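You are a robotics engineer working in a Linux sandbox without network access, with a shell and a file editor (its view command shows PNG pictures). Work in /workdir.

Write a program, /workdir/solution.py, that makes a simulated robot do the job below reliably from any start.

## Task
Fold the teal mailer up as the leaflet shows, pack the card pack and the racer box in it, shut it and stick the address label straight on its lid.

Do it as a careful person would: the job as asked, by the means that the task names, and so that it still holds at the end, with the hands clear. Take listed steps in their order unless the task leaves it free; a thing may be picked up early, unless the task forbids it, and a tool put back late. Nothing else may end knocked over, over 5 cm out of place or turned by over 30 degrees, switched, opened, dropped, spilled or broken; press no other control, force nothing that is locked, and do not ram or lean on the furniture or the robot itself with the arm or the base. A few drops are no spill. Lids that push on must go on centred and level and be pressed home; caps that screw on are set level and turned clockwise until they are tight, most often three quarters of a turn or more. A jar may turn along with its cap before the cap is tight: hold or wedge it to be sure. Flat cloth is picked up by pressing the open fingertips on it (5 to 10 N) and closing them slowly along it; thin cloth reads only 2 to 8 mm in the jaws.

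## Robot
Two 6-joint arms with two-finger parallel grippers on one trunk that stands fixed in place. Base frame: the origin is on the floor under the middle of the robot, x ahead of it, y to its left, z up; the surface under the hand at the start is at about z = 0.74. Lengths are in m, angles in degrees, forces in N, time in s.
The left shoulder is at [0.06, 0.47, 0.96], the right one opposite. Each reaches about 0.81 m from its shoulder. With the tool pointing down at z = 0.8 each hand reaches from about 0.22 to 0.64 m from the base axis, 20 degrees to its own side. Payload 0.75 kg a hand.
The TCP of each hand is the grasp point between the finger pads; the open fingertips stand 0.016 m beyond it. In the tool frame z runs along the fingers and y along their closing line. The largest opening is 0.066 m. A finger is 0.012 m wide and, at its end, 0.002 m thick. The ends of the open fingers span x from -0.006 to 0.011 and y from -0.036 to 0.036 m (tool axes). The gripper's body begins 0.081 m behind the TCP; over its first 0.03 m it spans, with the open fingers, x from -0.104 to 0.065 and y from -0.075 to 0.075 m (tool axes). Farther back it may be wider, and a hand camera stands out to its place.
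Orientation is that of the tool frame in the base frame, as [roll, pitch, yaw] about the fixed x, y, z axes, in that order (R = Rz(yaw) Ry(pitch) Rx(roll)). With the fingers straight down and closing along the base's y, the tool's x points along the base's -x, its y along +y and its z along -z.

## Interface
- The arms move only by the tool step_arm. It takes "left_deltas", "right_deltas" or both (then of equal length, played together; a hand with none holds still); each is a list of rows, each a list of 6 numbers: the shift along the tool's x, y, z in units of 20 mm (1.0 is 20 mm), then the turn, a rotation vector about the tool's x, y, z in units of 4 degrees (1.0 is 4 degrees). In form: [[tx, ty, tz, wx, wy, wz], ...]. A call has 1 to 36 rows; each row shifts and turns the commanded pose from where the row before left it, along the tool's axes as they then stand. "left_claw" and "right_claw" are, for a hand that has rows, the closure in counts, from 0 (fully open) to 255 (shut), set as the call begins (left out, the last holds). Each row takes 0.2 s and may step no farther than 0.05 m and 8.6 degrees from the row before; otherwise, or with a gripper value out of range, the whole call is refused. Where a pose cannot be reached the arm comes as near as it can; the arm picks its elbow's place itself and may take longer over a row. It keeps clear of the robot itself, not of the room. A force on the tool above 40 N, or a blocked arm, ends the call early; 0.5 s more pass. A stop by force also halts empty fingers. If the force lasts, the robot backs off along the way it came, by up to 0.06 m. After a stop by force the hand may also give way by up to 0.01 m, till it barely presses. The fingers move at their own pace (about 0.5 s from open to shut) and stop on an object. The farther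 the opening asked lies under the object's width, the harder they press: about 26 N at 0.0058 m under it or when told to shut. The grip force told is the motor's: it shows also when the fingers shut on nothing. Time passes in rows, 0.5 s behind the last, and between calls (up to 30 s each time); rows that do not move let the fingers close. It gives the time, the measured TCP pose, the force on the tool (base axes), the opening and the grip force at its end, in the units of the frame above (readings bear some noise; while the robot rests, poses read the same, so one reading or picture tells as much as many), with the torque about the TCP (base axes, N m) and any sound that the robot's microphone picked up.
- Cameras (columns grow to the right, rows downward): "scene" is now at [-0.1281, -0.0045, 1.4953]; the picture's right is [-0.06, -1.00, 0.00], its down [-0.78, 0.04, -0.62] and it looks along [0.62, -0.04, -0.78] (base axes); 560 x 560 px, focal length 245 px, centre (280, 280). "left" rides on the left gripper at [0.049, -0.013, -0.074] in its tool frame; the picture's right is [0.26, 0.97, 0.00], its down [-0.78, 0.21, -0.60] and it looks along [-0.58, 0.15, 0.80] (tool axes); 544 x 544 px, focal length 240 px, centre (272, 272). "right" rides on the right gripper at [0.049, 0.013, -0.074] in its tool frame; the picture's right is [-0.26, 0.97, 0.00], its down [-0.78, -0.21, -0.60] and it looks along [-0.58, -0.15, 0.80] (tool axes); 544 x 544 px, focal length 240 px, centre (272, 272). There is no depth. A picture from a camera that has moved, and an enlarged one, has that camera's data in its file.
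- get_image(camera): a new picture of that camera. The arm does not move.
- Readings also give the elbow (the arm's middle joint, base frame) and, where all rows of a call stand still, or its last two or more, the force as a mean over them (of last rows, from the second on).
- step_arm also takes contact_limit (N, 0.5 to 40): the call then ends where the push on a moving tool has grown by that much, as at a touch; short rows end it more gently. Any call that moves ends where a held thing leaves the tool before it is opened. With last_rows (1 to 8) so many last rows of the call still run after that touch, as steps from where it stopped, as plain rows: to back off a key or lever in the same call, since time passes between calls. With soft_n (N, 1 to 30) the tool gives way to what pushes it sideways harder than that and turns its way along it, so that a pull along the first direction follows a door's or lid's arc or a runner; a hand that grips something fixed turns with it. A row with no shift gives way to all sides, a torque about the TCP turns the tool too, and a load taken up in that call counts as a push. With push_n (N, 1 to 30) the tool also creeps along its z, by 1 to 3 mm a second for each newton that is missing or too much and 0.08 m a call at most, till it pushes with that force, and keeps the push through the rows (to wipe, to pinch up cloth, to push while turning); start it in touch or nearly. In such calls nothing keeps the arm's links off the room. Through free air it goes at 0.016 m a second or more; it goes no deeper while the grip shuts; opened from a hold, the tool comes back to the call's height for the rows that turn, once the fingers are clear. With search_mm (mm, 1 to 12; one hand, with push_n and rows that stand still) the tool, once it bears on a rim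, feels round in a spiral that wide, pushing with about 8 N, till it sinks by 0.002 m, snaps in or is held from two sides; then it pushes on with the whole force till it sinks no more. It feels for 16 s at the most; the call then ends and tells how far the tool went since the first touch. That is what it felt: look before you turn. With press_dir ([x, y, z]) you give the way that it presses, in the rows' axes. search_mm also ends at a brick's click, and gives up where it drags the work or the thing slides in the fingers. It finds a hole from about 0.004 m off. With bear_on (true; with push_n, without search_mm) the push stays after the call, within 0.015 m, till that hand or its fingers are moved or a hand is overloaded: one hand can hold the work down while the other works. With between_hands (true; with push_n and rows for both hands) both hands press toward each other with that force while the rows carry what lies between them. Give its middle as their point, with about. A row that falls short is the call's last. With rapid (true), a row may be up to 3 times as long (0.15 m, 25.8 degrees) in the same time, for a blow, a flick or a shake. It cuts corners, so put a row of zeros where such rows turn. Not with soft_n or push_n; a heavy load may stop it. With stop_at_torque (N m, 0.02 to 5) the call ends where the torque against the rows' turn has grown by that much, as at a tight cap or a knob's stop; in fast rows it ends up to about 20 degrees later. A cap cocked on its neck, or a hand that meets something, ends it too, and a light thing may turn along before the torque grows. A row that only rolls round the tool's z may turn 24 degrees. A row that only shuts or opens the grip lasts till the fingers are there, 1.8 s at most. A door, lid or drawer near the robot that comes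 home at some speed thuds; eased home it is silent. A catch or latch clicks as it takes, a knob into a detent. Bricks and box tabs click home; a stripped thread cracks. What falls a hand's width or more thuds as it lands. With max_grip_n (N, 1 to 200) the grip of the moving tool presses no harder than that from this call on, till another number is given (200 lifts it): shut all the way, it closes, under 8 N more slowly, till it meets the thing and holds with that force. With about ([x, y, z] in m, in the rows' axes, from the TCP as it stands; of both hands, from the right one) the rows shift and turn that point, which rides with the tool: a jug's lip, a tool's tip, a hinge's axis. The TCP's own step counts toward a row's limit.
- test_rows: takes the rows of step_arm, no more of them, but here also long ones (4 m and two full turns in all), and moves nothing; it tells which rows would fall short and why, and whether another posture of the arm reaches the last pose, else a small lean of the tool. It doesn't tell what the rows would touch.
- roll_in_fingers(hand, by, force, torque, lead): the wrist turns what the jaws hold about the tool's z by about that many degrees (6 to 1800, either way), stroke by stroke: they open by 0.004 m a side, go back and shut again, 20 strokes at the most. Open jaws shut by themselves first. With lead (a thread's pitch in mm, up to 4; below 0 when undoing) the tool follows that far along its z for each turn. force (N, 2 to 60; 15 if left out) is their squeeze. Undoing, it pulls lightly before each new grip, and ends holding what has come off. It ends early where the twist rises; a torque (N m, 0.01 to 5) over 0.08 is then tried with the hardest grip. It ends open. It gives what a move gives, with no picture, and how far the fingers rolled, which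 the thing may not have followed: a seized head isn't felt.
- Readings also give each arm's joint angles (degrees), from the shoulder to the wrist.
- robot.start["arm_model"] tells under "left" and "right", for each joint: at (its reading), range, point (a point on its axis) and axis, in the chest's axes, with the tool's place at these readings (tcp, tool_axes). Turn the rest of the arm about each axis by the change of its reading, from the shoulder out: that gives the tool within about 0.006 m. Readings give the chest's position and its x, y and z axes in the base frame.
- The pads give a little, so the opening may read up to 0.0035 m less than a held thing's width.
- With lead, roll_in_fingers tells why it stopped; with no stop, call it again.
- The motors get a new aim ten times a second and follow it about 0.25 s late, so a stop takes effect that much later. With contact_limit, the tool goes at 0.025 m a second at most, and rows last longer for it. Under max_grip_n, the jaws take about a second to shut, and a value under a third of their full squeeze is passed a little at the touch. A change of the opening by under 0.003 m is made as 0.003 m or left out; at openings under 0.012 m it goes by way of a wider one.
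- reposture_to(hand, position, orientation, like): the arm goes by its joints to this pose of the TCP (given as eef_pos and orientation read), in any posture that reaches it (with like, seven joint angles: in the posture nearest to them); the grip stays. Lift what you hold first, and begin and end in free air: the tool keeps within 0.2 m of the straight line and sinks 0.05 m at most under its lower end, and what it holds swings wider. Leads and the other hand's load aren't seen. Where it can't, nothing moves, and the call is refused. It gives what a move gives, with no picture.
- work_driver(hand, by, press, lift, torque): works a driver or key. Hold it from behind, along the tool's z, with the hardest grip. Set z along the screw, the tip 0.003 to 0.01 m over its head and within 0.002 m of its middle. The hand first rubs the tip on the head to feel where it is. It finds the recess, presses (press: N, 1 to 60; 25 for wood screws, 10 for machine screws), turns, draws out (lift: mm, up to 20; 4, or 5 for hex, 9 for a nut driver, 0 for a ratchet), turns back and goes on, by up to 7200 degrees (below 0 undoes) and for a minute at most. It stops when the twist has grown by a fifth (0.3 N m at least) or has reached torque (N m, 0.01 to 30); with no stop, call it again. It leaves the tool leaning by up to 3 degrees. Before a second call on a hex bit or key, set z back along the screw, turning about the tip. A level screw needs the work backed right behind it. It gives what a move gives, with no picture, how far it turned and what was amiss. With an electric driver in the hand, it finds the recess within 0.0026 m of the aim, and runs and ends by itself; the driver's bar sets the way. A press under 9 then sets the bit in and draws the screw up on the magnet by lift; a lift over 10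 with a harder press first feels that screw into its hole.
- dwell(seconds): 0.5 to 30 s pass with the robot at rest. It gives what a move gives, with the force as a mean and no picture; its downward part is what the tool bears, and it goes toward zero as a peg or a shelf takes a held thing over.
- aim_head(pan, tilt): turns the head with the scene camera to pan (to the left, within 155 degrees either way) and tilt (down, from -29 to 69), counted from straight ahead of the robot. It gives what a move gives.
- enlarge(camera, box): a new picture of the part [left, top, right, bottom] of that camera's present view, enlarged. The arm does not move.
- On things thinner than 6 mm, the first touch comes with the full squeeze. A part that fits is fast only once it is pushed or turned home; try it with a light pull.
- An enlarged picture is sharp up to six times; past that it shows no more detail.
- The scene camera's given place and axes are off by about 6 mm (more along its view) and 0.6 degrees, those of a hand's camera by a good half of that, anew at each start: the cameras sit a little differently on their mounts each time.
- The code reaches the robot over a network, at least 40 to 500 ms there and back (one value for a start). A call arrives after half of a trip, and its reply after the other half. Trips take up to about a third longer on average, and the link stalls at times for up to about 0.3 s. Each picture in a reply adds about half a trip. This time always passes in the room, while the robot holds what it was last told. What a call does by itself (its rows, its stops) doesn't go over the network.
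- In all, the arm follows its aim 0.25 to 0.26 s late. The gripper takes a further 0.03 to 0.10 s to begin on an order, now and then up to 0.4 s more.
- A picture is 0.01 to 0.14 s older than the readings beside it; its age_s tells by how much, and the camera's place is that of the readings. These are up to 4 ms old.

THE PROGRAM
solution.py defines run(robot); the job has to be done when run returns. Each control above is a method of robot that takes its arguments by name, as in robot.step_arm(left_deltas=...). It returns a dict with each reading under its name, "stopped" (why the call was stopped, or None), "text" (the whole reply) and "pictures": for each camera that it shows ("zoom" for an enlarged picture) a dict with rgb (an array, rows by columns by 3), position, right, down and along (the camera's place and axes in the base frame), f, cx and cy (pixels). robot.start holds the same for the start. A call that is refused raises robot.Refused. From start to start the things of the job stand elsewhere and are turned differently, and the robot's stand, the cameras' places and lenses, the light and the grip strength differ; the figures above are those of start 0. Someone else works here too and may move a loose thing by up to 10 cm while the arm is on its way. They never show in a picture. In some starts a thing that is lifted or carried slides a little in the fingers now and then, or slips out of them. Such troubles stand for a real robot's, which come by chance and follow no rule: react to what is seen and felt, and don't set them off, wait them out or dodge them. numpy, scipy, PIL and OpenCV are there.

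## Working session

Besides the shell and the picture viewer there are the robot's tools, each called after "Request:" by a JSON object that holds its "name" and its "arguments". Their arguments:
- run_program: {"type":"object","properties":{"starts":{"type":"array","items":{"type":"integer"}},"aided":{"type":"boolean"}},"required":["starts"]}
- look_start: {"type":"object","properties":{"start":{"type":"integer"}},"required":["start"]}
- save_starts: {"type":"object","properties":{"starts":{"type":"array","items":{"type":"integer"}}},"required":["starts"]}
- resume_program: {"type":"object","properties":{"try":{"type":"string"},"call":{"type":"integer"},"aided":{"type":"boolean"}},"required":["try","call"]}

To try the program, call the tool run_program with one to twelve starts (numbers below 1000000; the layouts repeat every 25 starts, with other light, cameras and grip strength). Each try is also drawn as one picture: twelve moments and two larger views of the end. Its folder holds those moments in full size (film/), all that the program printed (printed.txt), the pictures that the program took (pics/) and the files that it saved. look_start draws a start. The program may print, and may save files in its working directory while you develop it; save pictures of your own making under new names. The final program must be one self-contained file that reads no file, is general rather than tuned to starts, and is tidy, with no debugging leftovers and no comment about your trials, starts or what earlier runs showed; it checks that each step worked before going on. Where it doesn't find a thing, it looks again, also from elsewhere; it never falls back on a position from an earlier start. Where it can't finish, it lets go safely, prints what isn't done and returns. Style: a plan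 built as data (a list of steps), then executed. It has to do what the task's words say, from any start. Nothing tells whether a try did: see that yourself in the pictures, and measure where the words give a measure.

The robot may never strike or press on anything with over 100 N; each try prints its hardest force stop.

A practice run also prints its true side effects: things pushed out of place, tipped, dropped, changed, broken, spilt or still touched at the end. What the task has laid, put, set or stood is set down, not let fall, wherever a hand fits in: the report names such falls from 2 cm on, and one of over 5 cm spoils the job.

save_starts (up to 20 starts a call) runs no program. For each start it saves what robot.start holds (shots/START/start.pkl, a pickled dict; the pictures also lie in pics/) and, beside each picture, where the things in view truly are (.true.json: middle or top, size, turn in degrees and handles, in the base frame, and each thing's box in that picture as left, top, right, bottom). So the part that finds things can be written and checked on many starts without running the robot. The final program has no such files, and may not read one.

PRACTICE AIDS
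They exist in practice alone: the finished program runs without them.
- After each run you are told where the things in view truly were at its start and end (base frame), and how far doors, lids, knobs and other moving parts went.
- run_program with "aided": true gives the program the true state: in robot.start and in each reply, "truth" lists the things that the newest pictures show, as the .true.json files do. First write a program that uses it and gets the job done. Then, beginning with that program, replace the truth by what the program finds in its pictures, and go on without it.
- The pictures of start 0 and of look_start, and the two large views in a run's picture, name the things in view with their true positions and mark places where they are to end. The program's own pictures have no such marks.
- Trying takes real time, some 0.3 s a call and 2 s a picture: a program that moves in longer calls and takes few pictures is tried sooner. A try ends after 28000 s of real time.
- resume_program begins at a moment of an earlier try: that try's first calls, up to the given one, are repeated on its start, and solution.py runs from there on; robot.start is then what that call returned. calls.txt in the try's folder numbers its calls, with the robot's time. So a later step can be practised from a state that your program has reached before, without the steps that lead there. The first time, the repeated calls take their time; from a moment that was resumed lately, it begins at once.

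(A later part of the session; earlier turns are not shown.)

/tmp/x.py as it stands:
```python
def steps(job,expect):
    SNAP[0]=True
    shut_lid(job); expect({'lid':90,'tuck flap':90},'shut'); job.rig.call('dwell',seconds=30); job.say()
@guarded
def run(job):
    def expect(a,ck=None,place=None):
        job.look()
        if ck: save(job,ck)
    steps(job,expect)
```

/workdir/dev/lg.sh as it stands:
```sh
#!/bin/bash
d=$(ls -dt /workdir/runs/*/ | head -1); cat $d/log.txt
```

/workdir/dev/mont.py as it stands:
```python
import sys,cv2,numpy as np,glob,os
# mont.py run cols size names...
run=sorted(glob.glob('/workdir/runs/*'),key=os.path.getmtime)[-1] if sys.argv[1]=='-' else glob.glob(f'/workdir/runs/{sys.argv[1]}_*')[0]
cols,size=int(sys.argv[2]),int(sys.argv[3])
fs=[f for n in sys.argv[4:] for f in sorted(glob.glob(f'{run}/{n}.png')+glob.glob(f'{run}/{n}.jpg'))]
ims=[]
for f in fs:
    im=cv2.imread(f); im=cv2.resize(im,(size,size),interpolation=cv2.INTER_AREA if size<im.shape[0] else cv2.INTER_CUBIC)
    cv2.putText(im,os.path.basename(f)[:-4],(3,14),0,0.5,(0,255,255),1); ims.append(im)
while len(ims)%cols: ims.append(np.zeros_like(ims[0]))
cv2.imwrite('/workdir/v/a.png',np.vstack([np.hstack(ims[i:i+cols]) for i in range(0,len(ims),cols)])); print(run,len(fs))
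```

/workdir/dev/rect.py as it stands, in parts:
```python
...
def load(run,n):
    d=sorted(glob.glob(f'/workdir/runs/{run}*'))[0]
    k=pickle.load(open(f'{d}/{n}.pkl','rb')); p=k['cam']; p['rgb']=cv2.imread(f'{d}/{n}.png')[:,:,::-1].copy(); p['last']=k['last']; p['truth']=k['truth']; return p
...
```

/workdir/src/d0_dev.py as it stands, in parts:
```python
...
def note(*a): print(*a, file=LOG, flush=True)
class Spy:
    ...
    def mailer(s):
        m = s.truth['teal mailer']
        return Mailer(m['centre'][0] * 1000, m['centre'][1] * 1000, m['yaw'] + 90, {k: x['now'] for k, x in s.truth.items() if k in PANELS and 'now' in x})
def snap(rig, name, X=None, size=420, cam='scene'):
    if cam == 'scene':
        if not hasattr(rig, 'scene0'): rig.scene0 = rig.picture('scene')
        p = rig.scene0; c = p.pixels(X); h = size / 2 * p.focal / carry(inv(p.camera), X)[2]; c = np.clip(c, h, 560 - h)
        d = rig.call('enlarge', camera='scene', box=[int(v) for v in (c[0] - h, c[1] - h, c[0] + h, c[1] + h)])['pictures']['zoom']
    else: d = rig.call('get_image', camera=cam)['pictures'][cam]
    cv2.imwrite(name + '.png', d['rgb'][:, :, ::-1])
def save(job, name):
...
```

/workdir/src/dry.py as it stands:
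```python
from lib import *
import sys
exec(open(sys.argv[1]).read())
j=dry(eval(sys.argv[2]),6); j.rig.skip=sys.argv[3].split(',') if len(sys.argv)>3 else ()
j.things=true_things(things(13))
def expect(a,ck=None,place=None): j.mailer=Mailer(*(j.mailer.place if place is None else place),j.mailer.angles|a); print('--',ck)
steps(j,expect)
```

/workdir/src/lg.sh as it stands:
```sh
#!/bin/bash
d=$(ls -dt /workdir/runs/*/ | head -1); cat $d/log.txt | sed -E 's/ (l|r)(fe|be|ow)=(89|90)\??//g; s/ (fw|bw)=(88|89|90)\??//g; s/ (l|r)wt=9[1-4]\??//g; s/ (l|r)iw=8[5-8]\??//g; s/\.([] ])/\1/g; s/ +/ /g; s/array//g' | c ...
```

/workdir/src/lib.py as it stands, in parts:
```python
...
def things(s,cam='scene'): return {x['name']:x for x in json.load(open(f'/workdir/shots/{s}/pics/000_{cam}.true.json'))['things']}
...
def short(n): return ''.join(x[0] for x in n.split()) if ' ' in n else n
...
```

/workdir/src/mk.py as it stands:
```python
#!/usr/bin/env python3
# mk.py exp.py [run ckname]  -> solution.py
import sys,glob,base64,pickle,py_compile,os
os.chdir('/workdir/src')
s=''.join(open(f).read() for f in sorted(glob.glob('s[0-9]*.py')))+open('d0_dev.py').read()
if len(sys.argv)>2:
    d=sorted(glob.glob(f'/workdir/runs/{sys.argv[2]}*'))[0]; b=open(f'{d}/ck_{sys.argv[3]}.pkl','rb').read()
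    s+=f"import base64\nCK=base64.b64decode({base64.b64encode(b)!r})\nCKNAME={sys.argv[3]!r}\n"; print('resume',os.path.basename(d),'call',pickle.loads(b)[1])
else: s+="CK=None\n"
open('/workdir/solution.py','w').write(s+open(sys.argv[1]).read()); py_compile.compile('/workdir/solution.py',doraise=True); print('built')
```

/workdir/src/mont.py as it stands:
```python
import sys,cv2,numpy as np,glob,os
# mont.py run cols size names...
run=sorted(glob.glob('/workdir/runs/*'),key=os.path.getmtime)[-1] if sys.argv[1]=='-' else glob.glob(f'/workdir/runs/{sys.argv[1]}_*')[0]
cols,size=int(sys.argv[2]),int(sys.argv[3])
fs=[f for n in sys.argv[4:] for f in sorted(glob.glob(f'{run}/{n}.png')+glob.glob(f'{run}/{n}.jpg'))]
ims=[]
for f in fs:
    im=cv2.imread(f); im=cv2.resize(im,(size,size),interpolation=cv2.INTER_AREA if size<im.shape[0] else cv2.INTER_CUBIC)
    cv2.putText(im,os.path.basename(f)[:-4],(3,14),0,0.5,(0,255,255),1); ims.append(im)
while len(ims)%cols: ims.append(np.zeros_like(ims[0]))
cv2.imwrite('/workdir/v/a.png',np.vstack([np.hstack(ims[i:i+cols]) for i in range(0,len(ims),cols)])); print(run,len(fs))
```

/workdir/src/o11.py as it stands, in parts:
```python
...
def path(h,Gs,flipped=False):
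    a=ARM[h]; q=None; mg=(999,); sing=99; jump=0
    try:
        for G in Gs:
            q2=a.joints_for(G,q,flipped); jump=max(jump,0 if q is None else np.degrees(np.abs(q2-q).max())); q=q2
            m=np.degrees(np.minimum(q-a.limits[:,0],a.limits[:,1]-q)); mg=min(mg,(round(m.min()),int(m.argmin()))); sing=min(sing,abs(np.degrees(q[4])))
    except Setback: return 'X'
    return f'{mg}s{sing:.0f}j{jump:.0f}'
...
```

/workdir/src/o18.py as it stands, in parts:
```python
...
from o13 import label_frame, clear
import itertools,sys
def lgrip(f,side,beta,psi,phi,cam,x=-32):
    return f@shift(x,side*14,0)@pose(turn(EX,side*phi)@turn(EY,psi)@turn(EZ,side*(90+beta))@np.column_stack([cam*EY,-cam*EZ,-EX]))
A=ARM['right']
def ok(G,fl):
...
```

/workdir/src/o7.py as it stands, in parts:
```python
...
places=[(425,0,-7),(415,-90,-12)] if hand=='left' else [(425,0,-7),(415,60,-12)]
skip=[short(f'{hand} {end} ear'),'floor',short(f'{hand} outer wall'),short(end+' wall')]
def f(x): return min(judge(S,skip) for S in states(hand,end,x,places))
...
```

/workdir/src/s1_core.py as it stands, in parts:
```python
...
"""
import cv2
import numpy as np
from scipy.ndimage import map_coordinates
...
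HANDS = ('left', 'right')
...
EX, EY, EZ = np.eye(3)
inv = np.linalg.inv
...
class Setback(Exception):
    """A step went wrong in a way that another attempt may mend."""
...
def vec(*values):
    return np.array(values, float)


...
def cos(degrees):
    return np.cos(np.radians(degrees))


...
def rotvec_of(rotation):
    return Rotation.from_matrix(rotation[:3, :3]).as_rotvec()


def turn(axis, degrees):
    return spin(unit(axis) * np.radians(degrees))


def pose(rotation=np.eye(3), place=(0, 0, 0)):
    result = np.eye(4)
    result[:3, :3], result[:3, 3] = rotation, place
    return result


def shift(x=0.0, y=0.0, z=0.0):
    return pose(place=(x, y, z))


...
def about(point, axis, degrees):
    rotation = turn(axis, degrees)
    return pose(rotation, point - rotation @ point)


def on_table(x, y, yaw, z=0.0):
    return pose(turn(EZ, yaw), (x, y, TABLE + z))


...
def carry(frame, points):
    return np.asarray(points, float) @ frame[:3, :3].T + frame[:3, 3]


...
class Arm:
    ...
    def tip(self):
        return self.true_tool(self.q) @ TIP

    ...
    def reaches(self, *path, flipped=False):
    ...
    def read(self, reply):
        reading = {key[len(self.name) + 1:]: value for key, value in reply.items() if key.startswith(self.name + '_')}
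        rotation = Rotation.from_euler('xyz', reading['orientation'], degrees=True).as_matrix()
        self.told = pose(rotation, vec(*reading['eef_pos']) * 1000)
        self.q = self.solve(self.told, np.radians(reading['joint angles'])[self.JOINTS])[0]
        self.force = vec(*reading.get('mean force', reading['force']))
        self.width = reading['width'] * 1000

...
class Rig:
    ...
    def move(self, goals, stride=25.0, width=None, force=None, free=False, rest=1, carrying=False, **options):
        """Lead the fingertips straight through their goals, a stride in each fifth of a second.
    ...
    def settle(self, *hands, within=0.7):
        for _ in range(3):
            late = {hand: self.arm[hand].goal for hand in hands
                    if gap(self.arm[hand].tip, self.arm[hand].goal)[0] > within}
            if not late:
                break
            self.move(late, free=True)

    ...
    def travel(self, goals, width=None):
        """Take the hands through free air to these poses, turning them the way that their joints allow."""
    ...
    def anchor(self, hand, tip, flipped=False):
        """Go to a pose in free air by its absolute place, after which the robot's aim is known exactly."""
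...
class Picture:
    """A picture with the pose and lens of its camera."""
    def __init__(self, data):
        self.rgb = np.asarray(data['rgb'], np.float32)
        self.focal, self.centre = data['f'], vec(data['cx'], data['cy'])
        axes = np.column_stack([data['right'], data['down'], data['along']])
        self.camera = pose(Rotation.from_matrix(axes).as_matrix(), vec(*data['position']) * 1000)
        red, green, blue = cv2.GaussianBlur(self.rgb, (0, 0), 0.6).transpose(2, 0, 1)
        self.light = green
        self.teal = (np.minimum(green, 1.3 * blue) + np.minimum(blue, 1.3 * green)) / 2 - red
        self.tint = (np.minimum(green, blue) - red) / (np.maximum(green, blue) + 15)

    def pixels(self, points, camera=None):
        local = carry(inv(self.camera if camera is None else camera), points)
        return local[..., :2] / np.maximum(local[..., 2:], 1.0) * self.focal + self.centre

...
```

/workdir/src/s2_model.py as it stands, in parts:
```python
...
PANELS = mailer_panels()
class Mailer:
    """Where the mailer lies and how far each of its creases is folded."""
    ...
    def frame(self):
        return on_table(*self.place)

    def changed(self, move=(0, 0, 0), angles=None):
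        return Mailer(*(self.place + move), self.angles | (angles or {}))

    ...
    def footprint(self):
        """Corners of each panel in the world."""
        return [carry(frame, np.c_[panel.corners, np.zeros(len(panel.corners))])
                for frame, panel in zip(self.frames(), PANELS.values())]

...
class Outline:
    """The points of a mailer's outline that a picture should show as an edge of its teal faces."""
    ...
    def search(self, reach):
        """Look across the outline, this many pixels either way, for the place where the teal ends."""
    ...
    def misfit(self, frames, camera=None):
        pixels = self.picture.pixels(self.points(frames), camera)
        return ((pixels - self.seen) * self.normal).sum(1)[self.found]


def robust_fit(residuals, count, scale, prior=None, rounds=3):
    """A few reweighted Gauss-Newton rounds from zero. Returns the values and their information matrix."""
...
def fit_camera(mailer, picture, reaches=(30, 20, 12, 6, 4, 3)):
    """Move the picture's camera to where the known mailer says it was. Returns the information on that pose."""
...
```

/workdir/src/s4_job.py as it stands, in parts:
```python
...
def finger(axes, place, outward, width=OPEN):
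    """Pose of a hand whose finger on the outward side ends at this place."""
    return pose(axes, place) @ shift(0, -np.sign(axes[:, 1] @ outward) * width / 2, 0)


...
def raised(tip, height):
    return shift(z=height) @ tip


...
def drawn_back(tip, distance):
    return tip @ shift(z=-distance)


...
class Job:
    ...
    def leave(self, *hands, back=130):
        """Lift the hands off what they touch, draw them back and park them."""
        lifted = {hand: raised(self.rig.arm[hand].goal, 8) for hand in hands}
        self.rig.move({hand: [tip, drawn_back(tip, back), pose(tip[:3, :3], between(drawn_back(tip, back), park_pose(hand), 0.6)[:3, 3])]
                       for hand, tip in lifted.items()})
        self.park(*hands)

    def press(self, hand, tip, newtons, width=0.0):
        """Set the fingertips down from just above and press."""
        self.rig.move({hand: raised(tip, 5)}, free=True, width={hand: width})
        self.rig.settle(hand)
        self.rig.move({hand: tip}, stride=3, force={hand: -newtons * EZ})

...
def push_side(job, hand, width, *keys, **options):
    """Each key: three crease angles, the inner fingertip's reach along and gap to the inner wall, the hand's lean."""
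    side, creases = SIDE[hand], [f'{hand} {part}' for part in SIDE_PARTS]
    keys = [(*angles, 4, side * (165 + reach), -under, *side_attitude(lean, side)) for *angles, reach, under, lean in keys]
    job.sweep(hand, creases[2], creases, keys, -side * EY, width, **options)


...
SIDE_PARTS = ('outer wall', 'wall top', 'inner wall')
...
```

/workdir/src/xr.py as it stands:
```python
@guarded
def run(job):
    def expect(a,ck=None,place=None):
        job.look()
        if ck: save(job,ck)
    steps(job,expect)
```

```bash
cd /workdir/src; cat > x14.py <<'E'
def label_axes(frame, twist):
    return frame[:3, :3] @ turn(EX, -twist) @ turn(EY, 15) @ np.column_stack([-EX, EZ, EY])

def take_label(job, frame, twist):
    rig, axes = job.rig, label_axes(frame, twist)
    depth = 5 + 10 * np.tan(np.radians(twist))
    opening = (depth + 10) / cos(twist)
    def lower(y, z, width):
        return finger(axes, carry(frame, (-32, y, z)), -EZ, width)
    beside = lower(-38, -depth, opening)
    rig.anchor('right', drawn_back(beside, 90), not rig.arm['right'].reaches(drawn_back(beside, 90), beside, raised(beside, 100)))
    rig.move({'right': drawn_back(beside, 35)}, width={'right': opening}, free=True)
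    rig.settle('right'); tell(job,'t0')
    rig.move({'right': [beside, lower(-19, -depth, opening)]}, stride=6, free=True); tell(job,'t1')
    rig.move({'right': lower(-18, 2, opening)}, stride=5); tell(job,'t2')
    for width in (0.6 * opening, 0.3 * opening, 0):
        rig.move({'right': lower(-18, 3, width)}, width={'right': width}, rest=2)
    tell(job,'t3')
    rig.move({'right': lower(-10, 55, 0)}, stride=4); tell(job,'t4')
    rig.move({'right': lower(-10, 120, 0)}, stride=10); tell(job,'t5')

def stick_label(job, grasp):
    rig = job.rig
    home = job.mailer.frame @ shift(1, 0, 67.5)
    def tilted(angle, sunk=0.0):
        return raised(home @ about(vec(0, 29.5, 0), EX, -angle) @ grasp, -sunk)
    rig.travel({'right': raised(tilted(35), 120)})
    rig.move({'right': raised(tilted(35), 25)}, free=True); rig.settle('right'); tell(job,'u0')
    if rig.robot: save(job,'hover')
    rig.move({'right': tilted(35)}, stride=4); tell(job,'u1')
    low = shift(*home[:3, 1] * -5) @ tilted(30, 14)
    rig.move({'right': low}, stride=3); tell(job,'u2')
    thumb = pose(job.axes(0, 25, 180), carry(home, (5, 17, 0)))
    rig.travel({'left': drawn_back(thumb, 70)}, {'left': 0})
    job.press('left', thumb, 6); tell(job,'u3')
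    rig.move({'right': low @ shift(0, 7, 0)}, width={'right': 14}, rest=3); tell(job,'u4')
    rig.move({'right': shift(*home[:3, 1] * -30) @ low @ shift(0, 7, 0)}, stride=4); tell(job,'u5')
    job.leave('right', 'left', back=60); tell(job,'u6')

def tell(job,n):
    rig=job.rig
    if not rig.robot: return
    a=rig.arm['right']; snap(rig,n,a.tip[:3,3]+(30,10,-10),200); L=rig.robot.truth['address label']
    note(n,*[L[k] for k in ('centre','yaw','tilt','foot_top_z')],[(k,v) for k,v in L.items() if k not in('name','box','centre','yaw','tilt','foot_top_z','size')],a.tip[:3,3].round(),a.force,a.width)
def steps(job,expect):
    L=(job.rig.robot.truth if job.rig.robot else things(13))['address label']; c=vec(*L['centre'])*1000; f=on_table(c[0],c[1],L['yaw']+90,75)
    take_label(job,f,55)
    stick_label(job,pose(np.column_stack([-EX, EZ, EY]),(-32,-14,0)))
    expect({},'stuck')
E
python3 dry.py x14.py "Mailer(396,12,-2,TRAY|{'lid':90,'tuck flap':90,'left wing':90,'right wing':90})"; cat x14.py xr.py > /tmp/x.py; python3 mk.py /tmp/x.py 071 shut
```

```text
12 r.f--lid=4
13 r.f--lid=4
14 r.f--lid=4 l.f+-lid=3 l.f--lid=4
15 l.f+-lid=0 l.f--lid=0 r.f--lid=4
16 l.f+-lid=0 l.f--lid=0 r.f--lid=4
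17 l.f+-lid=0 l.f--lid=0 r.f--lid=4
-- stuck
resume 071_start13 call 782
built
```

Request:
{"name": "resume_program", "arguments": {"try": "071_start13", "call": 782, "aided": true}}

```text
start 13: the program ran to its end; ended at 1454 s after 51 calls; force stops 0; side effects: none; picture: runs/074_start13/film.png
truly, at the start (base frame, m): teal mailer middle [0.348, 0.0, 0.741], turned -90.0 degrees; card pack middle [0.345, 0.323, 0.758], turned -6.0 degrees; teal mailer inside top [0.352, 0.0, 0.743], turned -90.0 degrees; racer box middle [0.365, 0.452, 0.76], turned -13.0 degrees; address label middle [0.278, -0.348, 0.815], turned -99.0 degrees; teal mailer right outer wall middle [0.347, -0.126, 0.741], turned to -0.0 degrees (shut 90.0, open 0.0); teal mailer left inner wall middle [0.348, 0.197, 0.741], turned to 0.0 degrees (shut 90.0, open 0.0); teal mailer right wall top middle [0.347, -0.162, 0.741], turned to 0.0 degrees (shut 90.0, open 0.0); teal mailer right front ear middle [0.26, -0.115, 0.741], turned to -0.0 degrees (shut 90.0, open 0.0); teal mailer left wall top middle [0.348, 0.162, 0.741], turned to 0.0 degrees (shut 90.0, open 0.0); teal mailer right back ear middle [0.435, -0.115, 0.741], turned to 0.0 degrees (shut 90.0, open 0.0); teal mailer right inner wall middle [0.347, -0.197, 0.741], turned to 0.0 degrees (shut 90.0, open 0.0); teal mailer left outer wall middle [0.348, 0.126, 0.741], turned to -0.0 degrees (shut 90.0, open 0.0); teal mailer front wall middle [0.259, 0.0, 0.741], turned to 0.0 degrees (shut 90.0, open 0.0); teal mailer back wall middle [0.437, 0.0, 0.741], turned to -0.0 degrees (shut 90.0, open 0.0); teal mailer left back ear middle [0.436, 0.115, 0.741], turned to 0.0 degrees (shut 90.0, open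 0.0)
truly, at the end (base frame, m): teal mailer middle [0.396, 0.011, 0.741], turned -91.0 degrees; address label middle [0.397, 0.014, 0.806], turned -81.0 degrees; label feeder middle [0.319, -0.354, 0.777], turned -99.0 degrees; order board middle [0.355, 0.392, 0.744], turned -9.0 degrees; teal mailer left wall top middle [0.398, 0.101, 0.806], turned to 93.6 degrees (shut 90.0, open 0.0); teal mailer left outer wall middle [0.398, 0.104, 0.774], turned to 89.6 degrees (shut 90.0, open 0.0); teal mailer right wall top middle [0.394, -0.079, 0.807], turned to 82.5 degrees (shut 90.0, open 0.0); teal mailer left front ear middle [0.367, 0.102, 0.773], turned to 89.5 degrees (shut 90.0, open 0.0); teal mailer left lid wing middle [0.399, 0.093, 0.78], turned to 89.1 degrees (shut 90.0, open 0.0); teal mailer left inner wall middle [0.398, 0.097, 0.774], turned to 85.8 degrees (shut 90.0, open 0.0); teal mailer right outer wall middle [0.393, -0.083, 0.774], turned to 89.6 degrees (shut 90.0, open 0.0); teal mailer right inner wall middle [0.394, -0.075, 0.775], turned to 96.8 degrees (shut 90.0, open 0.0); teal mailer right lid wing middle [0.395, -0.071, 0.78], turned to 91.3 degrees (shut 90.0, open 0.0); teal mailer lid middle [0.396, 0.011, 0.804], turned to 91.5 degrees (shut 90.0, open 0.0); teal mailer front wall middle [0.339, 0.012, 0.774], turned to 89.4 degrees (shut 90.0, open 0.0); teal mailer tuck flap middle [0.342, 0.012, 0.773], turned to 88.1 degrees (shut 90.0, open 0.0)
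truly, parts that move: teal mailer right outer wall turns from 90 (shut) to 0 (open) degrees: -0 at the start, -0 to 89.6 on the way, 89.6 at the end; teal mailer left inner wall turns from 90 (shut) to 0 (open) degrees: 0 at the start, 0 to 85.8 on the way, 85.8 at the end; teal mailer right wall top turns from 90 (shut) to 0 (open) degrees: 0 at the start, 0 to 82.5 on the way, 82.5 at the end; teal mailer right front ear turns from 90 (shut) to 0 (open) degrees: -0 at the start, -0 to 89.5 on the way, 89.5 at the end; teal mailer left wall top turns from 90 (shut) to 0 (open) degrees: 0 at the start, 0 to 93.6 on the way, 93.6 at the end; teal mailer right back ear turns from 90 (shut) to 0 (open) degrees: 0 at the start, 0 to 0 on the way, 0 at the end; teal mailer right inner wall turns from 90 (shut) to 0 (open) degrees: 0 at the start, 0 to 96.8 on the way, 96.8 at the end; teal mailer left outer wall turns from 90 (shut) to 0 (open) degrees: -0 at the start, -0 to 89.6 on the way, 89.6 at the end
```

```bash
cd /workdir/src; ./lg.sh; python3 mont.py - 5 310 't?' 'u?'
```

```text
t0 [0.278, -0.348, 0.815] -99.0 0 [0.814, 0.816] [] [ 247 -381 838] [1.8 0.2 0.7] 51.3
t1 [0.278, -0.348, 0.815] -99.0 0 [0.814, 0.816] [] [ 251 -343 809] [-5.8 -1.9 4.5] 51.3
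t2 [0.28, -0.349, 0.823] -99.0 0 [0.815, 0.831] [] [ 252 -341 831] [ 0.1 -0.4 -8.3] 51.3
t3 [0.283, -0.35, 0.827] -103.0 0 [0.815, 0.838] [] [ 246 -354 823] [ 0.67 7.95 15.19] 0.0
t4 [0.274, -0.354, 0.85] -83.0 57 [0.815, 0.886] [] [ 244 -353 870] [ 0.2 -0.3 -7.1] 0.0
t5 [0.274, -0.354, 0.914] -80.0 60 [0.877, 0.951] [] [ 244 -352 935] [ 1.1 0.3 -6.8] 0.0
u0 [0.396, 0.018, 0.844] -78.0 41 [0.819, 0.869] [] [364 7 858] [ 8.3 9.6 -6.4] 0.0
== checkpoint hover call 806 t 1425.0
u1 [0.398, 0.022, 0.824] -80.0 29 [0.806, 0.842] [] [365 6 831] [ 0.7 -0.9 3.2] 0.0
u2 [0.397, 0.018, 0.815] -82.0 11 [0.805, 0.825] [] [365 1 816] [1.3 1.5 3.8] 0.0
u3 [0.397, 0.017, 0.814] -82.0 12 [0.805, 0.823] [] [364 -0 814] [-0.2 -0.4 2.4] 0.0
u4 [0.398, 0.016, 0.816] -81.0 5 [0.805, 0.826] [] [365 4 820] [-0.09 -1.16 -6.63] 14.1
u5 [0.397, 0.014, 0.807] -81.0 5 [0.804, 0.811] [] [364 -26 821] [ 8.5 7.7 -7.6] 14.1
u6 [0.397, 0.014, 0.806] -81.0 2 [0.804, 0.808] [] [ 372 -290 962] [ 1.9 -0.4 -4.3] 14.1
look [396 11 -1] bw=91 l=92 tf=88 lw=89 rwt=82 riw=97 rw=91 ('c', ([ -0.6, -23 , 3 ]), 0) ('r', ([ 2.4, 37 , 3 ]), 0)
== checkpoint stuck call 833 t 1451.1
/workdir/runs/074_start13 13
```

View /workdir/v/a.png

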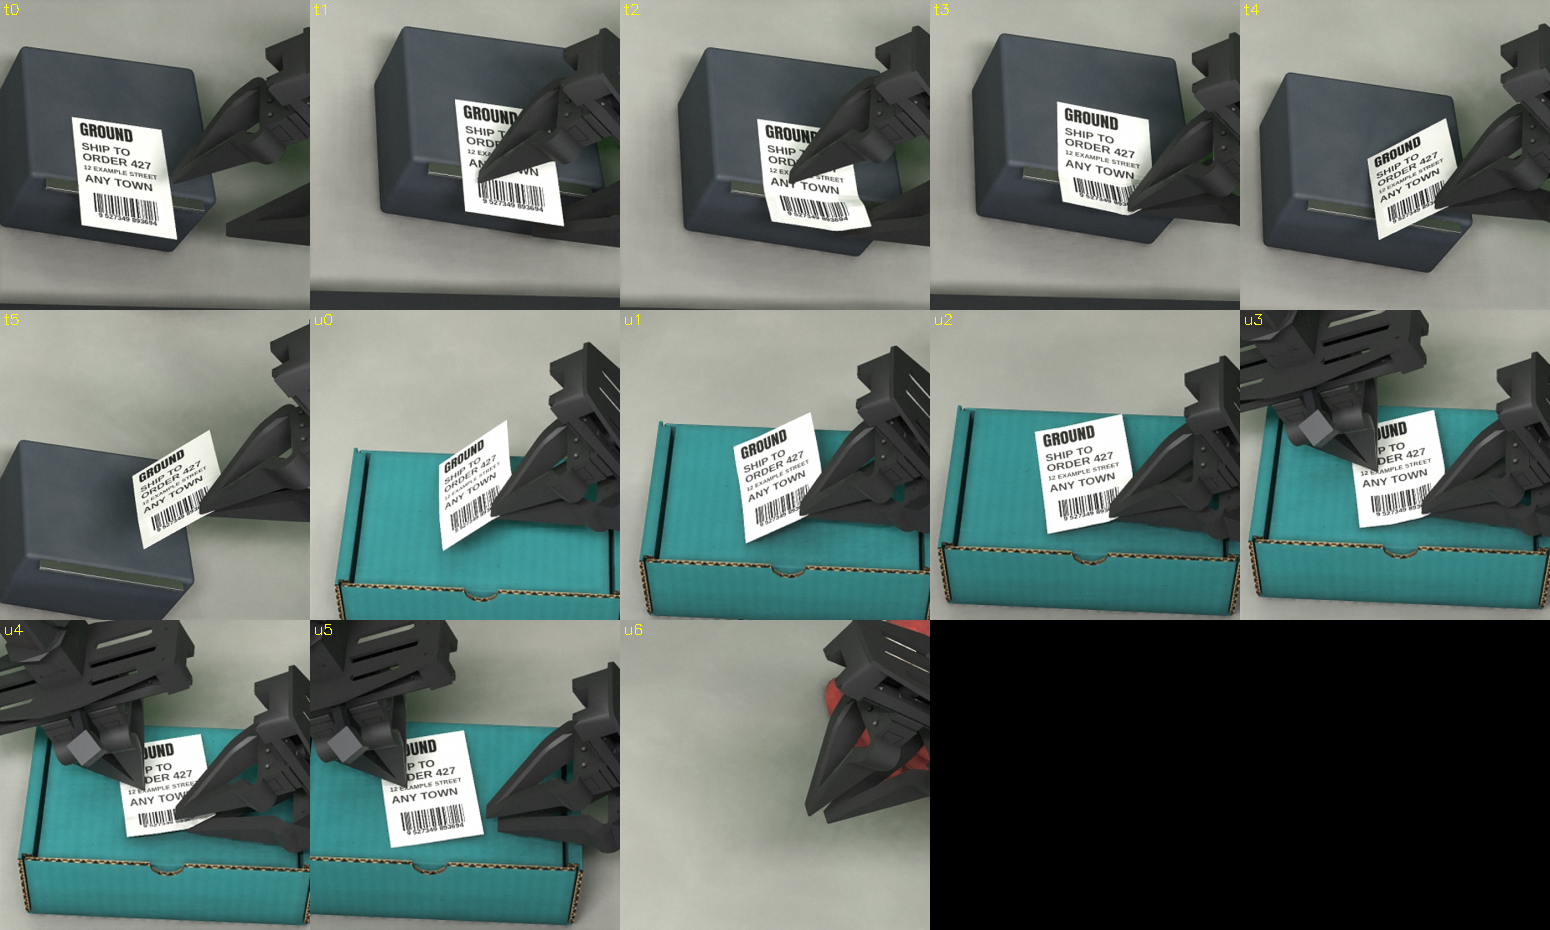

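```bash
cd /workdir/src; cat > v0.py <<'E'
from lib import *
fs=sorted(glob.glob('/workdir/runs/*/look*.pkl'))
print(len(fs))
for i,f in enumerate(fs):
    d=pickle.load(open(f,'rb'))
    print(i,f[14:17],f[-6:-4],d['place'].round(),' '.join(f"{short(k)}={v:.0f}{'' if k in d['seen'] else '?'}" for k,v in d['angles'].items() if abs(v)>2.5 and not (86<v<94 and ('wall' in k or 'ear' in k))))
d=pickle.load(open(fs[0],'rb')); print({k:(v['rgb'].shape,v['f'],v['cx'],v['cy']) for k,v in d['pics'].items()}, d['pics']['scene'].keys())
print({round(things(s)['teal mailer']['centre'][2],4) for s in range(25)}, sorted(os.listdir('/workdir/shots')))
E
python3 v0.py | cut -c1-150
```

```text
64
0 049 00 [427.   0.  -7.] bw=83? lfe=4 lbe=4? rfe=-10 rbe=-16
1 049 01 [448.  -9. -14.] bw=82? lfe=6 lbe=4? rfe=-10 rbe=-16
2 049 02 [459. -12. -11.] bw=72? lfe=6 lbe=4? rbe=-16
3 049 03 [460. -11. -11.] fw=83 bw=72 lfe=6 lbe=4? lwt=18? rbe=-16
4 050 00 [427.   0.  -7.] bw=83? lfe=4 lbe=4? rfe=-10 rbe=-16
5 050 01 [427.   0.  -7.] fw=81? bw=79? lfe=75 lbe=77? rfe=-10 rbe=-16
6 050 02 [429.  -1.  -6.] fw=80? bw=79? lfe=75 lbe=77? rfe=78 rbe=76
7 051 00 [430.  -1.  -6.] fw=79? bw=78? lfe=86 rfe=78 rbe=76
8 051 01 [421.  18.  -4.] fw=65? bw=40? low=72 lwt=70 liw=-7 rfe=78? rbe=76?
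9 054 00 [318. 217. -20.] fw=81 bw=81 lwt=50 liw=100 rfe=78 rbe=76
10 057 00 [390.   5. -10.] lbe=4? rbe=-18
11 057 01 [417.  -2. -14.] bw=85? lbe=4? rbe=-18
12 057 02 [417.   0. -14.] bw=85? lfe=56 lbe=4? rbe=-18
13 057 03 [431.   1.  -6.] bw=83? lfe=5 lbe=4? rfe=-18 rbe=-18
14 057 04 [430.   2.  -6.] bw=78? lfe=83 lbe=85? rfe=-18 rbe=-18?
15 057 05 [434.   4.  -7.] bw=81? lfe=84 low=51 lwt=37 liw=69 rfe=-18 rbe=-18?
16 058 00 [389.   4. -10.] lbe=5? rbe=-25
17 058 01 [416.  -2. -14.] lbe=5? rbe=-25
18 058 02 [416.  -1. -14.] lfe=55 lbe=5? rbe=-25
19 058 03 [427.   0.  -8.] bw=85? lfe=4 lbe=5? rfe=-19 rbe=-25
20 058 04 [427.   0.  -8.] bw=81? lfe=83 lbe=86? rfe=-19 rbe=-25
21 058 05 [435.   4.  -9.] fw=85? lwt=79 liw=100? rfe=-19 rbe=-25
22 059 00 [424.  -4.  -8.] lfe=81 lbe=85? rfe=-12 rbe=-25
23 059 01 [423.  -4.  -8.] bw=83? lfe=81 lbe=85? rfe=85 rbe=84
24 060 00 [426.  -4.  -8.] fw=85? lfe=81 rfe=-12 rbe=-25
25 060 01 [427.  -5.  -9.] lwt=80 liw=99? rfe=-12 rbe=-25
26 060 02 [427.  -3.  -8.] rfe=-12 rbe=-25
27 060 03 [380. 111.   0.] rfe=81? rbe=86?
28 060 04 [380. 111.   0.] rwt=70? riw=109? rw=4?
29 061 00 [380. 111.   0.] rwt=70? riw=109? rw=4?
30 061 01 [380. 111.   0.] rwt=70? riw=109? rw=4?
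31 061 02 [379.  -1.   0.] rwt=70 riw=108? rw=4
32 061 03 [379.  -1.   0.] rwt=70 riw=108? rw=4
33 061 04 [379.  -1.   0.] rwt=70 riw=108? rw=4
34 061 05 [400.   0.   0.] tf=71? rwt=70 riw=107 rw=3
35 061 06 [398.   0.   0.] tf=71? lw=84 row=52 rwt=54 riw=63 rw=3
36 061 07 [393.  -1.  -2.] lid=4? tf=71? lw=83 row=50 rwt=55 riw=64 rw=18
37 061 08 [362.  14.   7.] lid=41? tf=72? lw=88 rbe=113? row=54 rwt=39 riw=78 rw=-31
38 062 00 [380. 111.   0.] rwt=70? riw=109? rw=4?
39 062 01 [381. 112.   0.] rwt=82? riw=98? rw=4?
40 062 02 [370.  18.   0.] rwt=82 riw=97? rw=4
41 062 03 [370.  18.   0.] rwt=82 riw=97? rw=4
42 062 04 [370.  18.   0.] rwt=82 riw=97? rw=4
43 062 05 [371.  17.  -1.] tf=76 rwt=82 riw=97? rw=4
44 062 06 [369.  18.   0.] lid=10? tf=76 lw=17 rwt=82 riw=97? rw=4
45 062 07 [365.  17.  -1.] lid=11? tf=78 lw=16 rw=17
46 062 08 [347.  25.   1.] lid=52 tf=66 lwt=95 liw=86 lw=-6 rw=-40
47 064 00 [372.  15.  -1.] tf=76 lw=72 rwt=82 riw=97? rw=4
48 064 01 [369.  14.  -2.] tf=76 lw=72 rwt=82 riw=97? rw=72
49 066 00 [369.  19.  -1.] tf=76 lw=80 rwt=83 riw=97? rw=4
50 066 01 [370.  20.  -1.] tf=74 liw=86 lw=81 rwt=83 riw=97? rw=79
51 066 02 [363.  23.   2.] lid=52 tf=63 liw=86 lw=89 rw=89
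52 067 00 [368.  19.  -1.] tf=76 lw=96 rwt=82 riw=97? rw=4
53 067 01 [366.  18.  -2.] tf=76 lw=95 rwt=82 riw=97? rw=96
54 067 02 [335.  24.   5.] fw=85? lid=42 tf=79 lw=95 rwt=84 riw=96? rw=95
55 068 00 [366.  18.  -2.] lid=82 tf=88? lw=95 rwt=82 riw=97 rw=95
56 069 00 [371.  18.  -1.] tf=59 rwt=83 riw=97? rw=4
57 070 00 [393.  20.   0.] rwt=82 riw=97? rw=4
58 070 01 [393.  19.   0.] tf=60 rwt=82 riw=98? rw=4
59 070 02 [392.  20.   0.] tf=60 lw=87 rwt=82 riw=97? rw=4
60 070 03 [395.  12.  -2.] tf=60 liw=86 lw=87 rwt=82 riw=97? rw=91
61 070 04 [395.  12.  -2.] lid=54? tf=53 liw=86 lw=88 rwt=83 riw=96 rw=91
62 071 00 [396.  12.  -2.] lid=92 tf=88? liw=86 lw=89 rwt=82 riw=97 rw=91
63 074 00 [396.  11.  -1.] lid=92 tf=88 liw=86 lw=89 rwt=82 riw=97 rw=91
{'scene': ((560, 560, 3), 969.9, 262.8, 314.5), 'left': ((544, 544, 3), 240.3, 272.0, 272.0), 'right': ((544, 544, 3), 240.3, 272.0, 272.0)} dict_keys
{0.741, 0.742} ['0', '1', '10', '11', '12', '13', '14', '15', '16', '17', '18', '19', '2', '20', '21', '22', '23', '24', '3', '4', '5', '6', '7', '8',
```

```bash
cd /workdir/src; cat > vl.py <<'E'
from lib import *
FS=sorted(glob.glob('/workdir/runs/*/look*.pkl'))
def load(i):
    d=pickle.load(open(FS[i] if isinstance(i,int) else i,'rb')); P={}
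    for k,v in d['pics'].items():
        P[k]=Picture(v)
        if 'camera' in v: P[k].camera=v['camera']
    return d,P,Mailer(*d['place'],d['angles'])
def overlay(m,p,scale=1,names=None):
    im=cv2.resize(np.clip(p.rgb[:,:,::-1],0,255).astype(np.uint8),None,fx=scale,fy=scale,interpolation=cv2.INTER_CUBIC)
    if m is not None:
      for n,c in zip(PANELS,m.footprint()):
        if names is None or n in names: cv2.polylines(im,[(p.pixels(c)*scale*16).astype(np.int32)],True,(0,0,255),1,cv2.LINE_AA,4)
    return im
def sheet(ims,cols,size,name='/workdir/v/a.png'):
    ims=[cv2.resize(i,(size,size),interpolation=cv2.INTER_AREA) for i in ims]
    while len(ims)%cols: ims.append(ims[0]*0)
    cv2.imwrite(name,np.vstack([np.hstack(ims[i:i+cols]) for i in range(0,len(ims),cols)]))
E
python3 - <<'E'
import sys; sys.path.insert(0,'/workdir/src')
from vl import *
ims=[]
for i in (18,20,60):
    d,P,m=load(i); ims+=[overlay(None,P[k]) for k in ('left','scene','right')]
sheet(ims,3,500)
E
```

```text
(no output)
```

View /workdir/v/a.png

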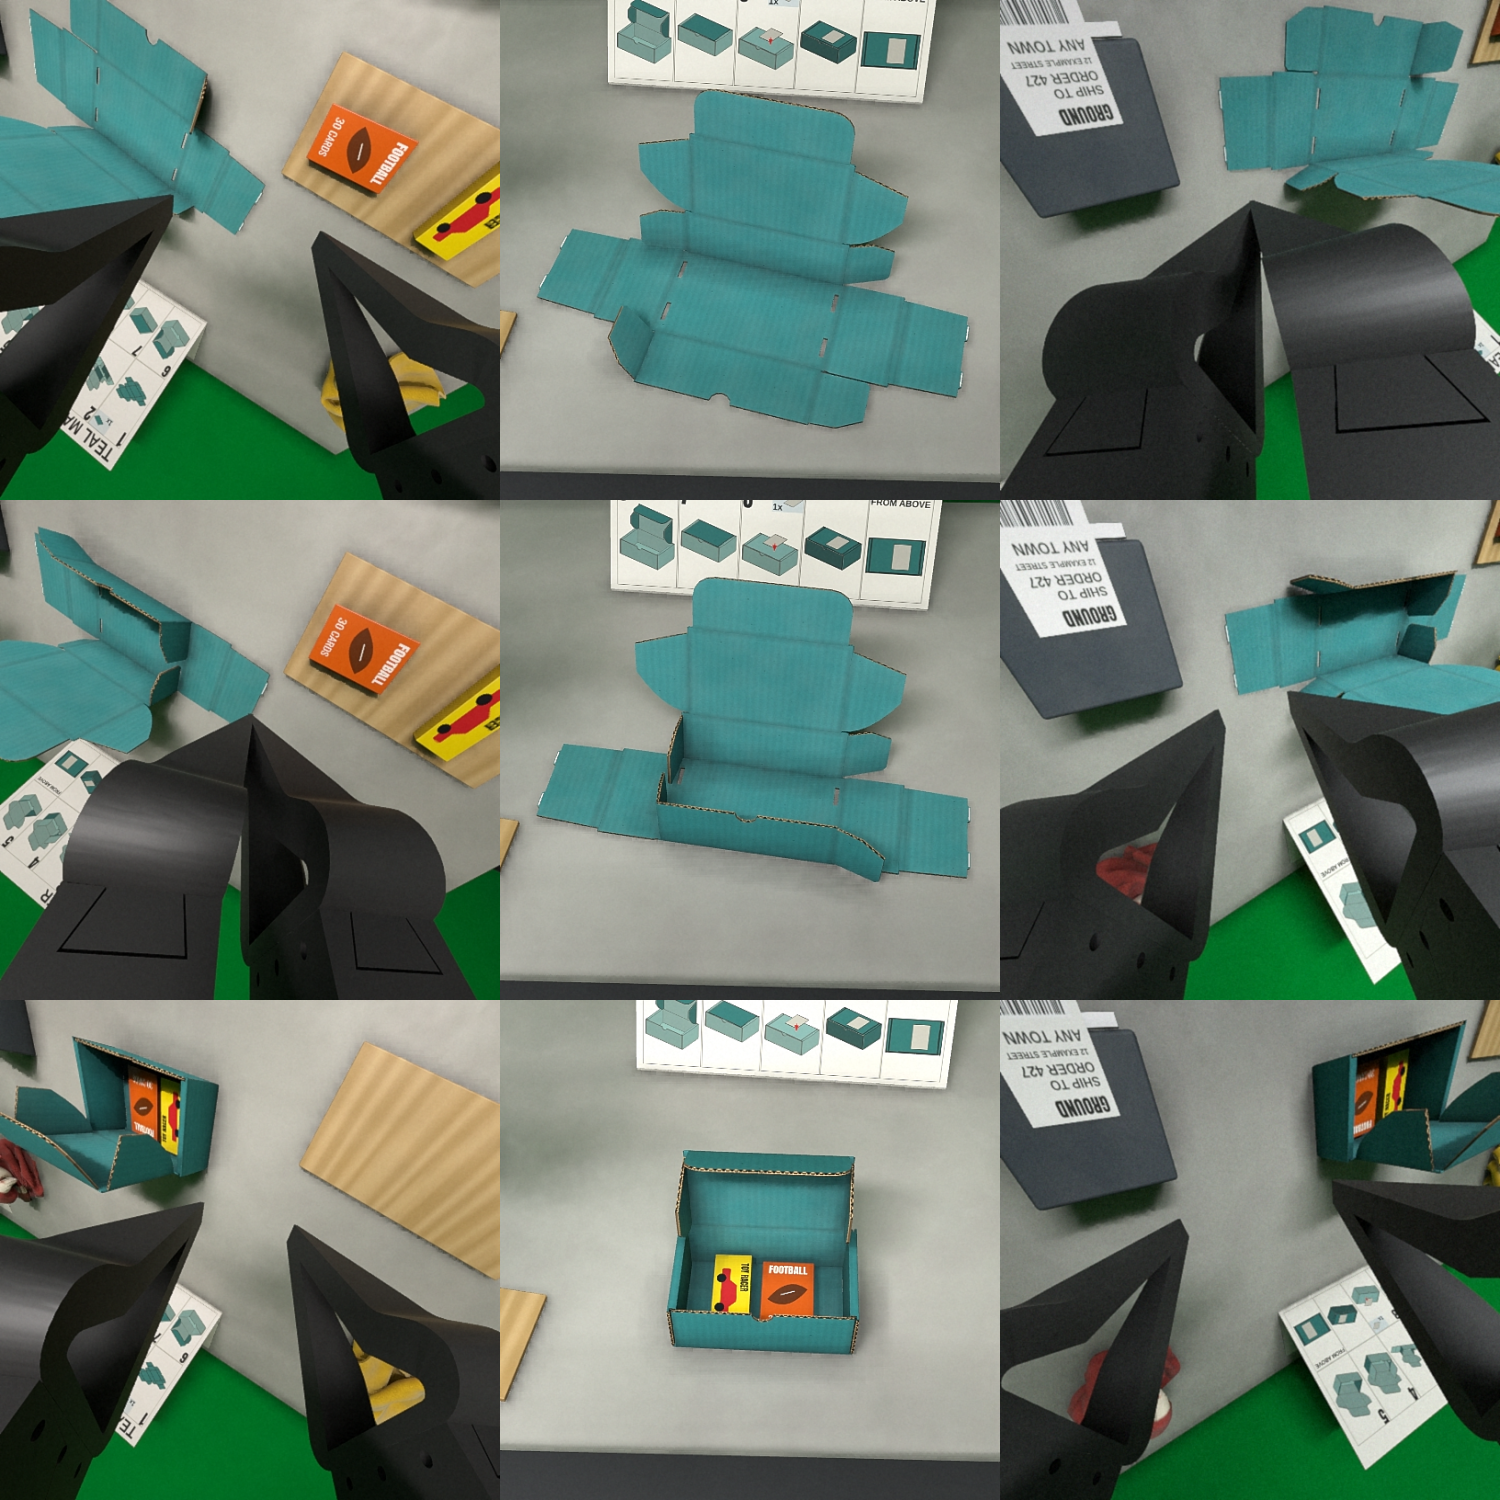

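```bash
cd /workdir/src; python3 - <<'E'
s=open('s1_core.py').read()
s=s.replace("""        self.tint = (np.minimum(green, blue) - red) / (np.maximum(green, blue) + 15)
""","""        self.tint = (np.minimum(green, blue) - red) / (np.maximum(green, blue) + 15)
        bright = np.maximum(red, green) > 0.45 * np.percentile(green, 80)
        self.evidence = ((self.tint > 0.25) * 1.0 - (bright & (self.tint < 0.12)))[::2, ::2]
""")
open('s1_core.py','w').write(s)
E
cat > s2b_track.py <<'E'


def with_descendants(name):
    return [name] + [each for child, panel in PANELS.items() if panel.parent == name for each in with_descendants(child)]


def cover(mailer, pictures):
    """By how many pixels teal outweighs plain background where the pictures should show the mailer."""
    footprint, total = mailer.footprint(), 0.0
    ends = np.cumsum([len(corners) for corners in footprint])
    for picture in pictures:
        mask = np.zeros(picture.evidence.shape, np.uint8)
        pixels = (np.clip(picture.pixels(np.vstack(footprint)), -2000, 2000) * 8).astype(np.int32)
        for corners in np.split(pixels, ends[:-1]):
            cv2.fillConvexPoly(mask, corners, 1, shift=4)
        total += 4 * np.vdot(mask, picture.evidence)
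    return total


def agreement(mailer, pictures, only=None):
    """How many points of the outline are seen where they should be, less a share of those that are not."""
    frames, total = mailer.frames(), 0.0
    for picture in pictures:
        outline = Outline(mailer, picture, only).search(4)
        total += np.exp(-(outline.misfit(frames) / 2.5) ** 2).sum() - 0.3 * len(outline.found)
    return total


def climb(mailer, pictures):
    """Shift and turn the mailer, in ever smaller steps, onto the teal in the pictures."""
    score = cover(mailer, pictures)
    for size in (32, 16, 8, 4, 2):
        for _ in range(12):
            others = [mailer.changed(way * step) for way in (1, -1) for step in np.diag([size, size, size / 3])]
            scores = [cover(other, pictures) for other in others]
            if max(scores) <= score:
                break
            mailer, score = others[np.argmax(scores)], max(scores)
    return mailer


def scan_crease(mailer, pictures, name, closely):
    """Try a crease at all angles. It keeps its present one unless the pictures speak for another."""
    angles = np.r_[mailer.angles[name], np.arange(-30, 125, 4 if closely else 8)]
    others = [mailer.changed(angles={name: angle}) for angle in angles]
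    scores = vec(*(cover(other, pictures) for other in others))
    scores[0] += 40 if closely else 250
    if closely:
        for i in np.flatnonzero(scores > scores.max() - 500):
            scores[i] += 25 * (agreement(others[i], pictures, with_descendants(name)) + 100)
    return others[scores.argmax()]


def scan_side(mailer, pictures, hand):
    """Try the three creases of a side flap together."""
    names = [f'{hand} {part}' for part in SIDE_PARTS]
    others = [mailer] + [mailer.changed(angles=dict(zip(names, angles)))
                         for angles in itertools.product(range(0, 91, 15), range(0, 91, 18), range(0, 109, 18))]
    scores = vec(*(cover(other, pictures) for other in others))
    scores[0] += 400
    return others[scores.argmax()]


def refine(mailer, pictures, creases, reaches=(7, 4, 3)):
    """Fit the mailer's place and these creases to the edges in the pictures."""
    def varied(x):
        return mailer.changed(x[:3], {name: mailer.angles[name] + change for name, change in zip(creases, x[3:])})

    def residuals(x):
        frames = varied(x).frames()
        return np.concatenate([outline.misfit(frames) for outline in outlines])

    for reach in reaches:
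        outlines = [Outline(mailer, picture).search(reach) for picture in pictures]
        if sum(outline.found.sum() for outline in outlines) < 40:
            raise Setback('the mailer is not in view')
        mailer = varied(robust_fit(residuals, 3 + len(creases), max(0.8, reach / 4), [8, 8, 3] + [2] * len(creases))[0])
    return mailer


def track(mailer, pictures, doubtful=()):
    """Find the mailer anew, starting from how it should be. The doubtful creases may be far from that."""
    creases = list(PANELS)[1:]
    for _ in range(2):
        mailer = climb(mailer, pictures)
        for hand in HANDS:
            if f'{hand} outer wall' in doubtful:
                mailer = scan_side(mailer, pictures, hand)
        before = mailer
        for name in creases:
            mailer = scan_crease(mailer, pictures, name, False)
        if mailer.angles == before.angles:
            break
    mailer = refine(mailer, pictures, creases)
    for name in doubtful:
        mailer = scan_crease(mailer, pictures, name, True)
    return refine(mailer, pictures, creases) if doubtful else mailer
E
python3 - <<'E'
s=open('/workdir/src/s1_core.py').read()
s=s.replace("import cv2\n","import itertools\n\nimport cv2\n",1); open('/workdir/src/s1_core.py','w').write(s)
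E
ls s[0-9]*; cat > v1.py <<'E'
from vl import *
# scene camera of start 13 from looks with well known states
for i in (17,18,57,62,63):
    d,P,m=load(i); p=P['scene']; c0=p.camera.copy(); I=fit_camera(m,p,(20,12,6,4,3)); e=inv(c0)@p.camera
    print(i,I is not None,e[:3,3],np.degrees(rotvec_of(e)))
    if i==18: pickle.dump(p.camera,open('/workdir/v/cam13.pkl','wb'))
E
python3 v1.py
```

```text
s1_core.py
s2_model.py
s2b_track.py
s3_cal.py
s4_job.py
17 True [-1.93 -8.55 -5.95] [ 0.05 -0.25 -0.17]
18 True [-2.47 -7.93 -6.34] [ 0.06 -0.24 -0.16]
57 False [-6.43 -9.86 -6.15] [-0.04  0.04  0.08]
62 False [-10.42  -5.74   3.39] [0.19 0.32 0.46]
63 False [ -1.96 -14.41   3.31] [-0.43 -0.25 -0.26]
```

```bash
cd /workdir/src; cat > v2.py <<'E'
from vl import *
import sys
CAM=pickle.load(open('/workdir/v/cam13.pkl','rb')); rg=np.random.default_rng(1)
def sides(h): return [f'{h} {p}' for p in SIDE_PARTS]
CASES={18:['left front ear'],17:[],19:['front wall','left front ear','right front ear'],20:['left front ear','left back ear'],21:sides('left'),15:sides('left'),8:sides('left')+['back wall','front wall'],9:sides('left'),
 23:['right front ear','right back ear'],27:['right front ear','right back ear'],28:sides('right'),31:sides('right'),39:sides('right'),35:sides('right')+['left wing'],58:['tuck flap'],59:['left wing'],60:['right wing'],61:['lid','tuck flap'],62:['lid'],55:['lid'],51:['lid','tuck flap'],2:['back wall','front wall'],6:['right front ear','right back ear'],48:['right wing'],45:['right wing','left wing']}
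def one(i):
    d,P,m=load(i); P['scene'].camera=CAM; doubt=CASES[i]
    g=m.changed(rg.normal(0,1,3)*(SIG,SIG,SIG/4),{k:v+rg.normal(0,2) for k,v in m.angles.items() if k!='floor'}|{k:(90 if abs(m.angles[k]-90)>25 or rg.random()<.5 else 0) for k in doubt})
    t=time.time(); r=track(g,list(P.values()),doubt); t=time.time()-t
    print(i,f'{t:.1f}s',(r.place-m.place).round(1),' '.join(f"{short(k)}={v:.0f}/{m.angles[k]:.0f}{'' if k in d['seen'] else '?'}" for k,v in r.angles.items() if abs(v-m.angles[k])>3 or k in doubt),flush=True)
    return r,P
SIG=float(sys.argv[1])
for i in (eval(sys.argv[2]) if len(sys.argv)>2 else CASES): r,P=one(i)
sheet([overlay(r,P[k]) for k in ('left','scene','right')],3,520)
E
OMP_NUM_THREADS=1 python3 v2.py 30
```

```text
18 0.8s [ 0.7 -0.3 -0.2] lfe=55/55
17 0.6s [ 0.1  0.2 -0.1] liw=4/0
19 1.1s [-0.1  0.5  0.6] fw=119/90? lfe=-6/4 rfe=-36/-19
20 1.0s [ 0.2 -0.1 -0. ] lfe=84/83 lbe=86/86? liw=4/0
21 1.5s [0.5 0.2 0. ] lfe=79/90 low=88/90 lwt=81/79 liw=42/100?
15 1.3s [1.  0.4 0.4] lfe=88/84 low=49/51 lwt=54/37 liw=52/69
8 1.3s [-0.1 -0.3  0.6] fw=66/65? bw=54/40? tf=6/-0? low=72/72 lwt=35/70 liw=33/-7 lw=8/0 rfe=24/78?Traceback (most recent call last):
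  File "/workdir/src/v2.py", line 14, in <module>
    for i in (eval(sys.argv[2]) if len(sys.argv)>2 else CASES): r,P=one(i)
                                                                    ~~~^^^
  File "/workdir/src/v2.py", line 10, in one
    t=time.time(); r=track(g,list(P.values()),doubt); t=time.time()-t
                     ~~~~~^^^^^^^^^^^^^^^^^^^^^^^^^^
  File "/workdir/src/s2b_track.py", line 94, in track
    mailer = refine(mailer, pictures, creases)
  File "/workdir/src/s2b_track.py", line 76, in refine
    raise Setback('the mailer is not in view')
lib.Setback: the mailer is not in view
```

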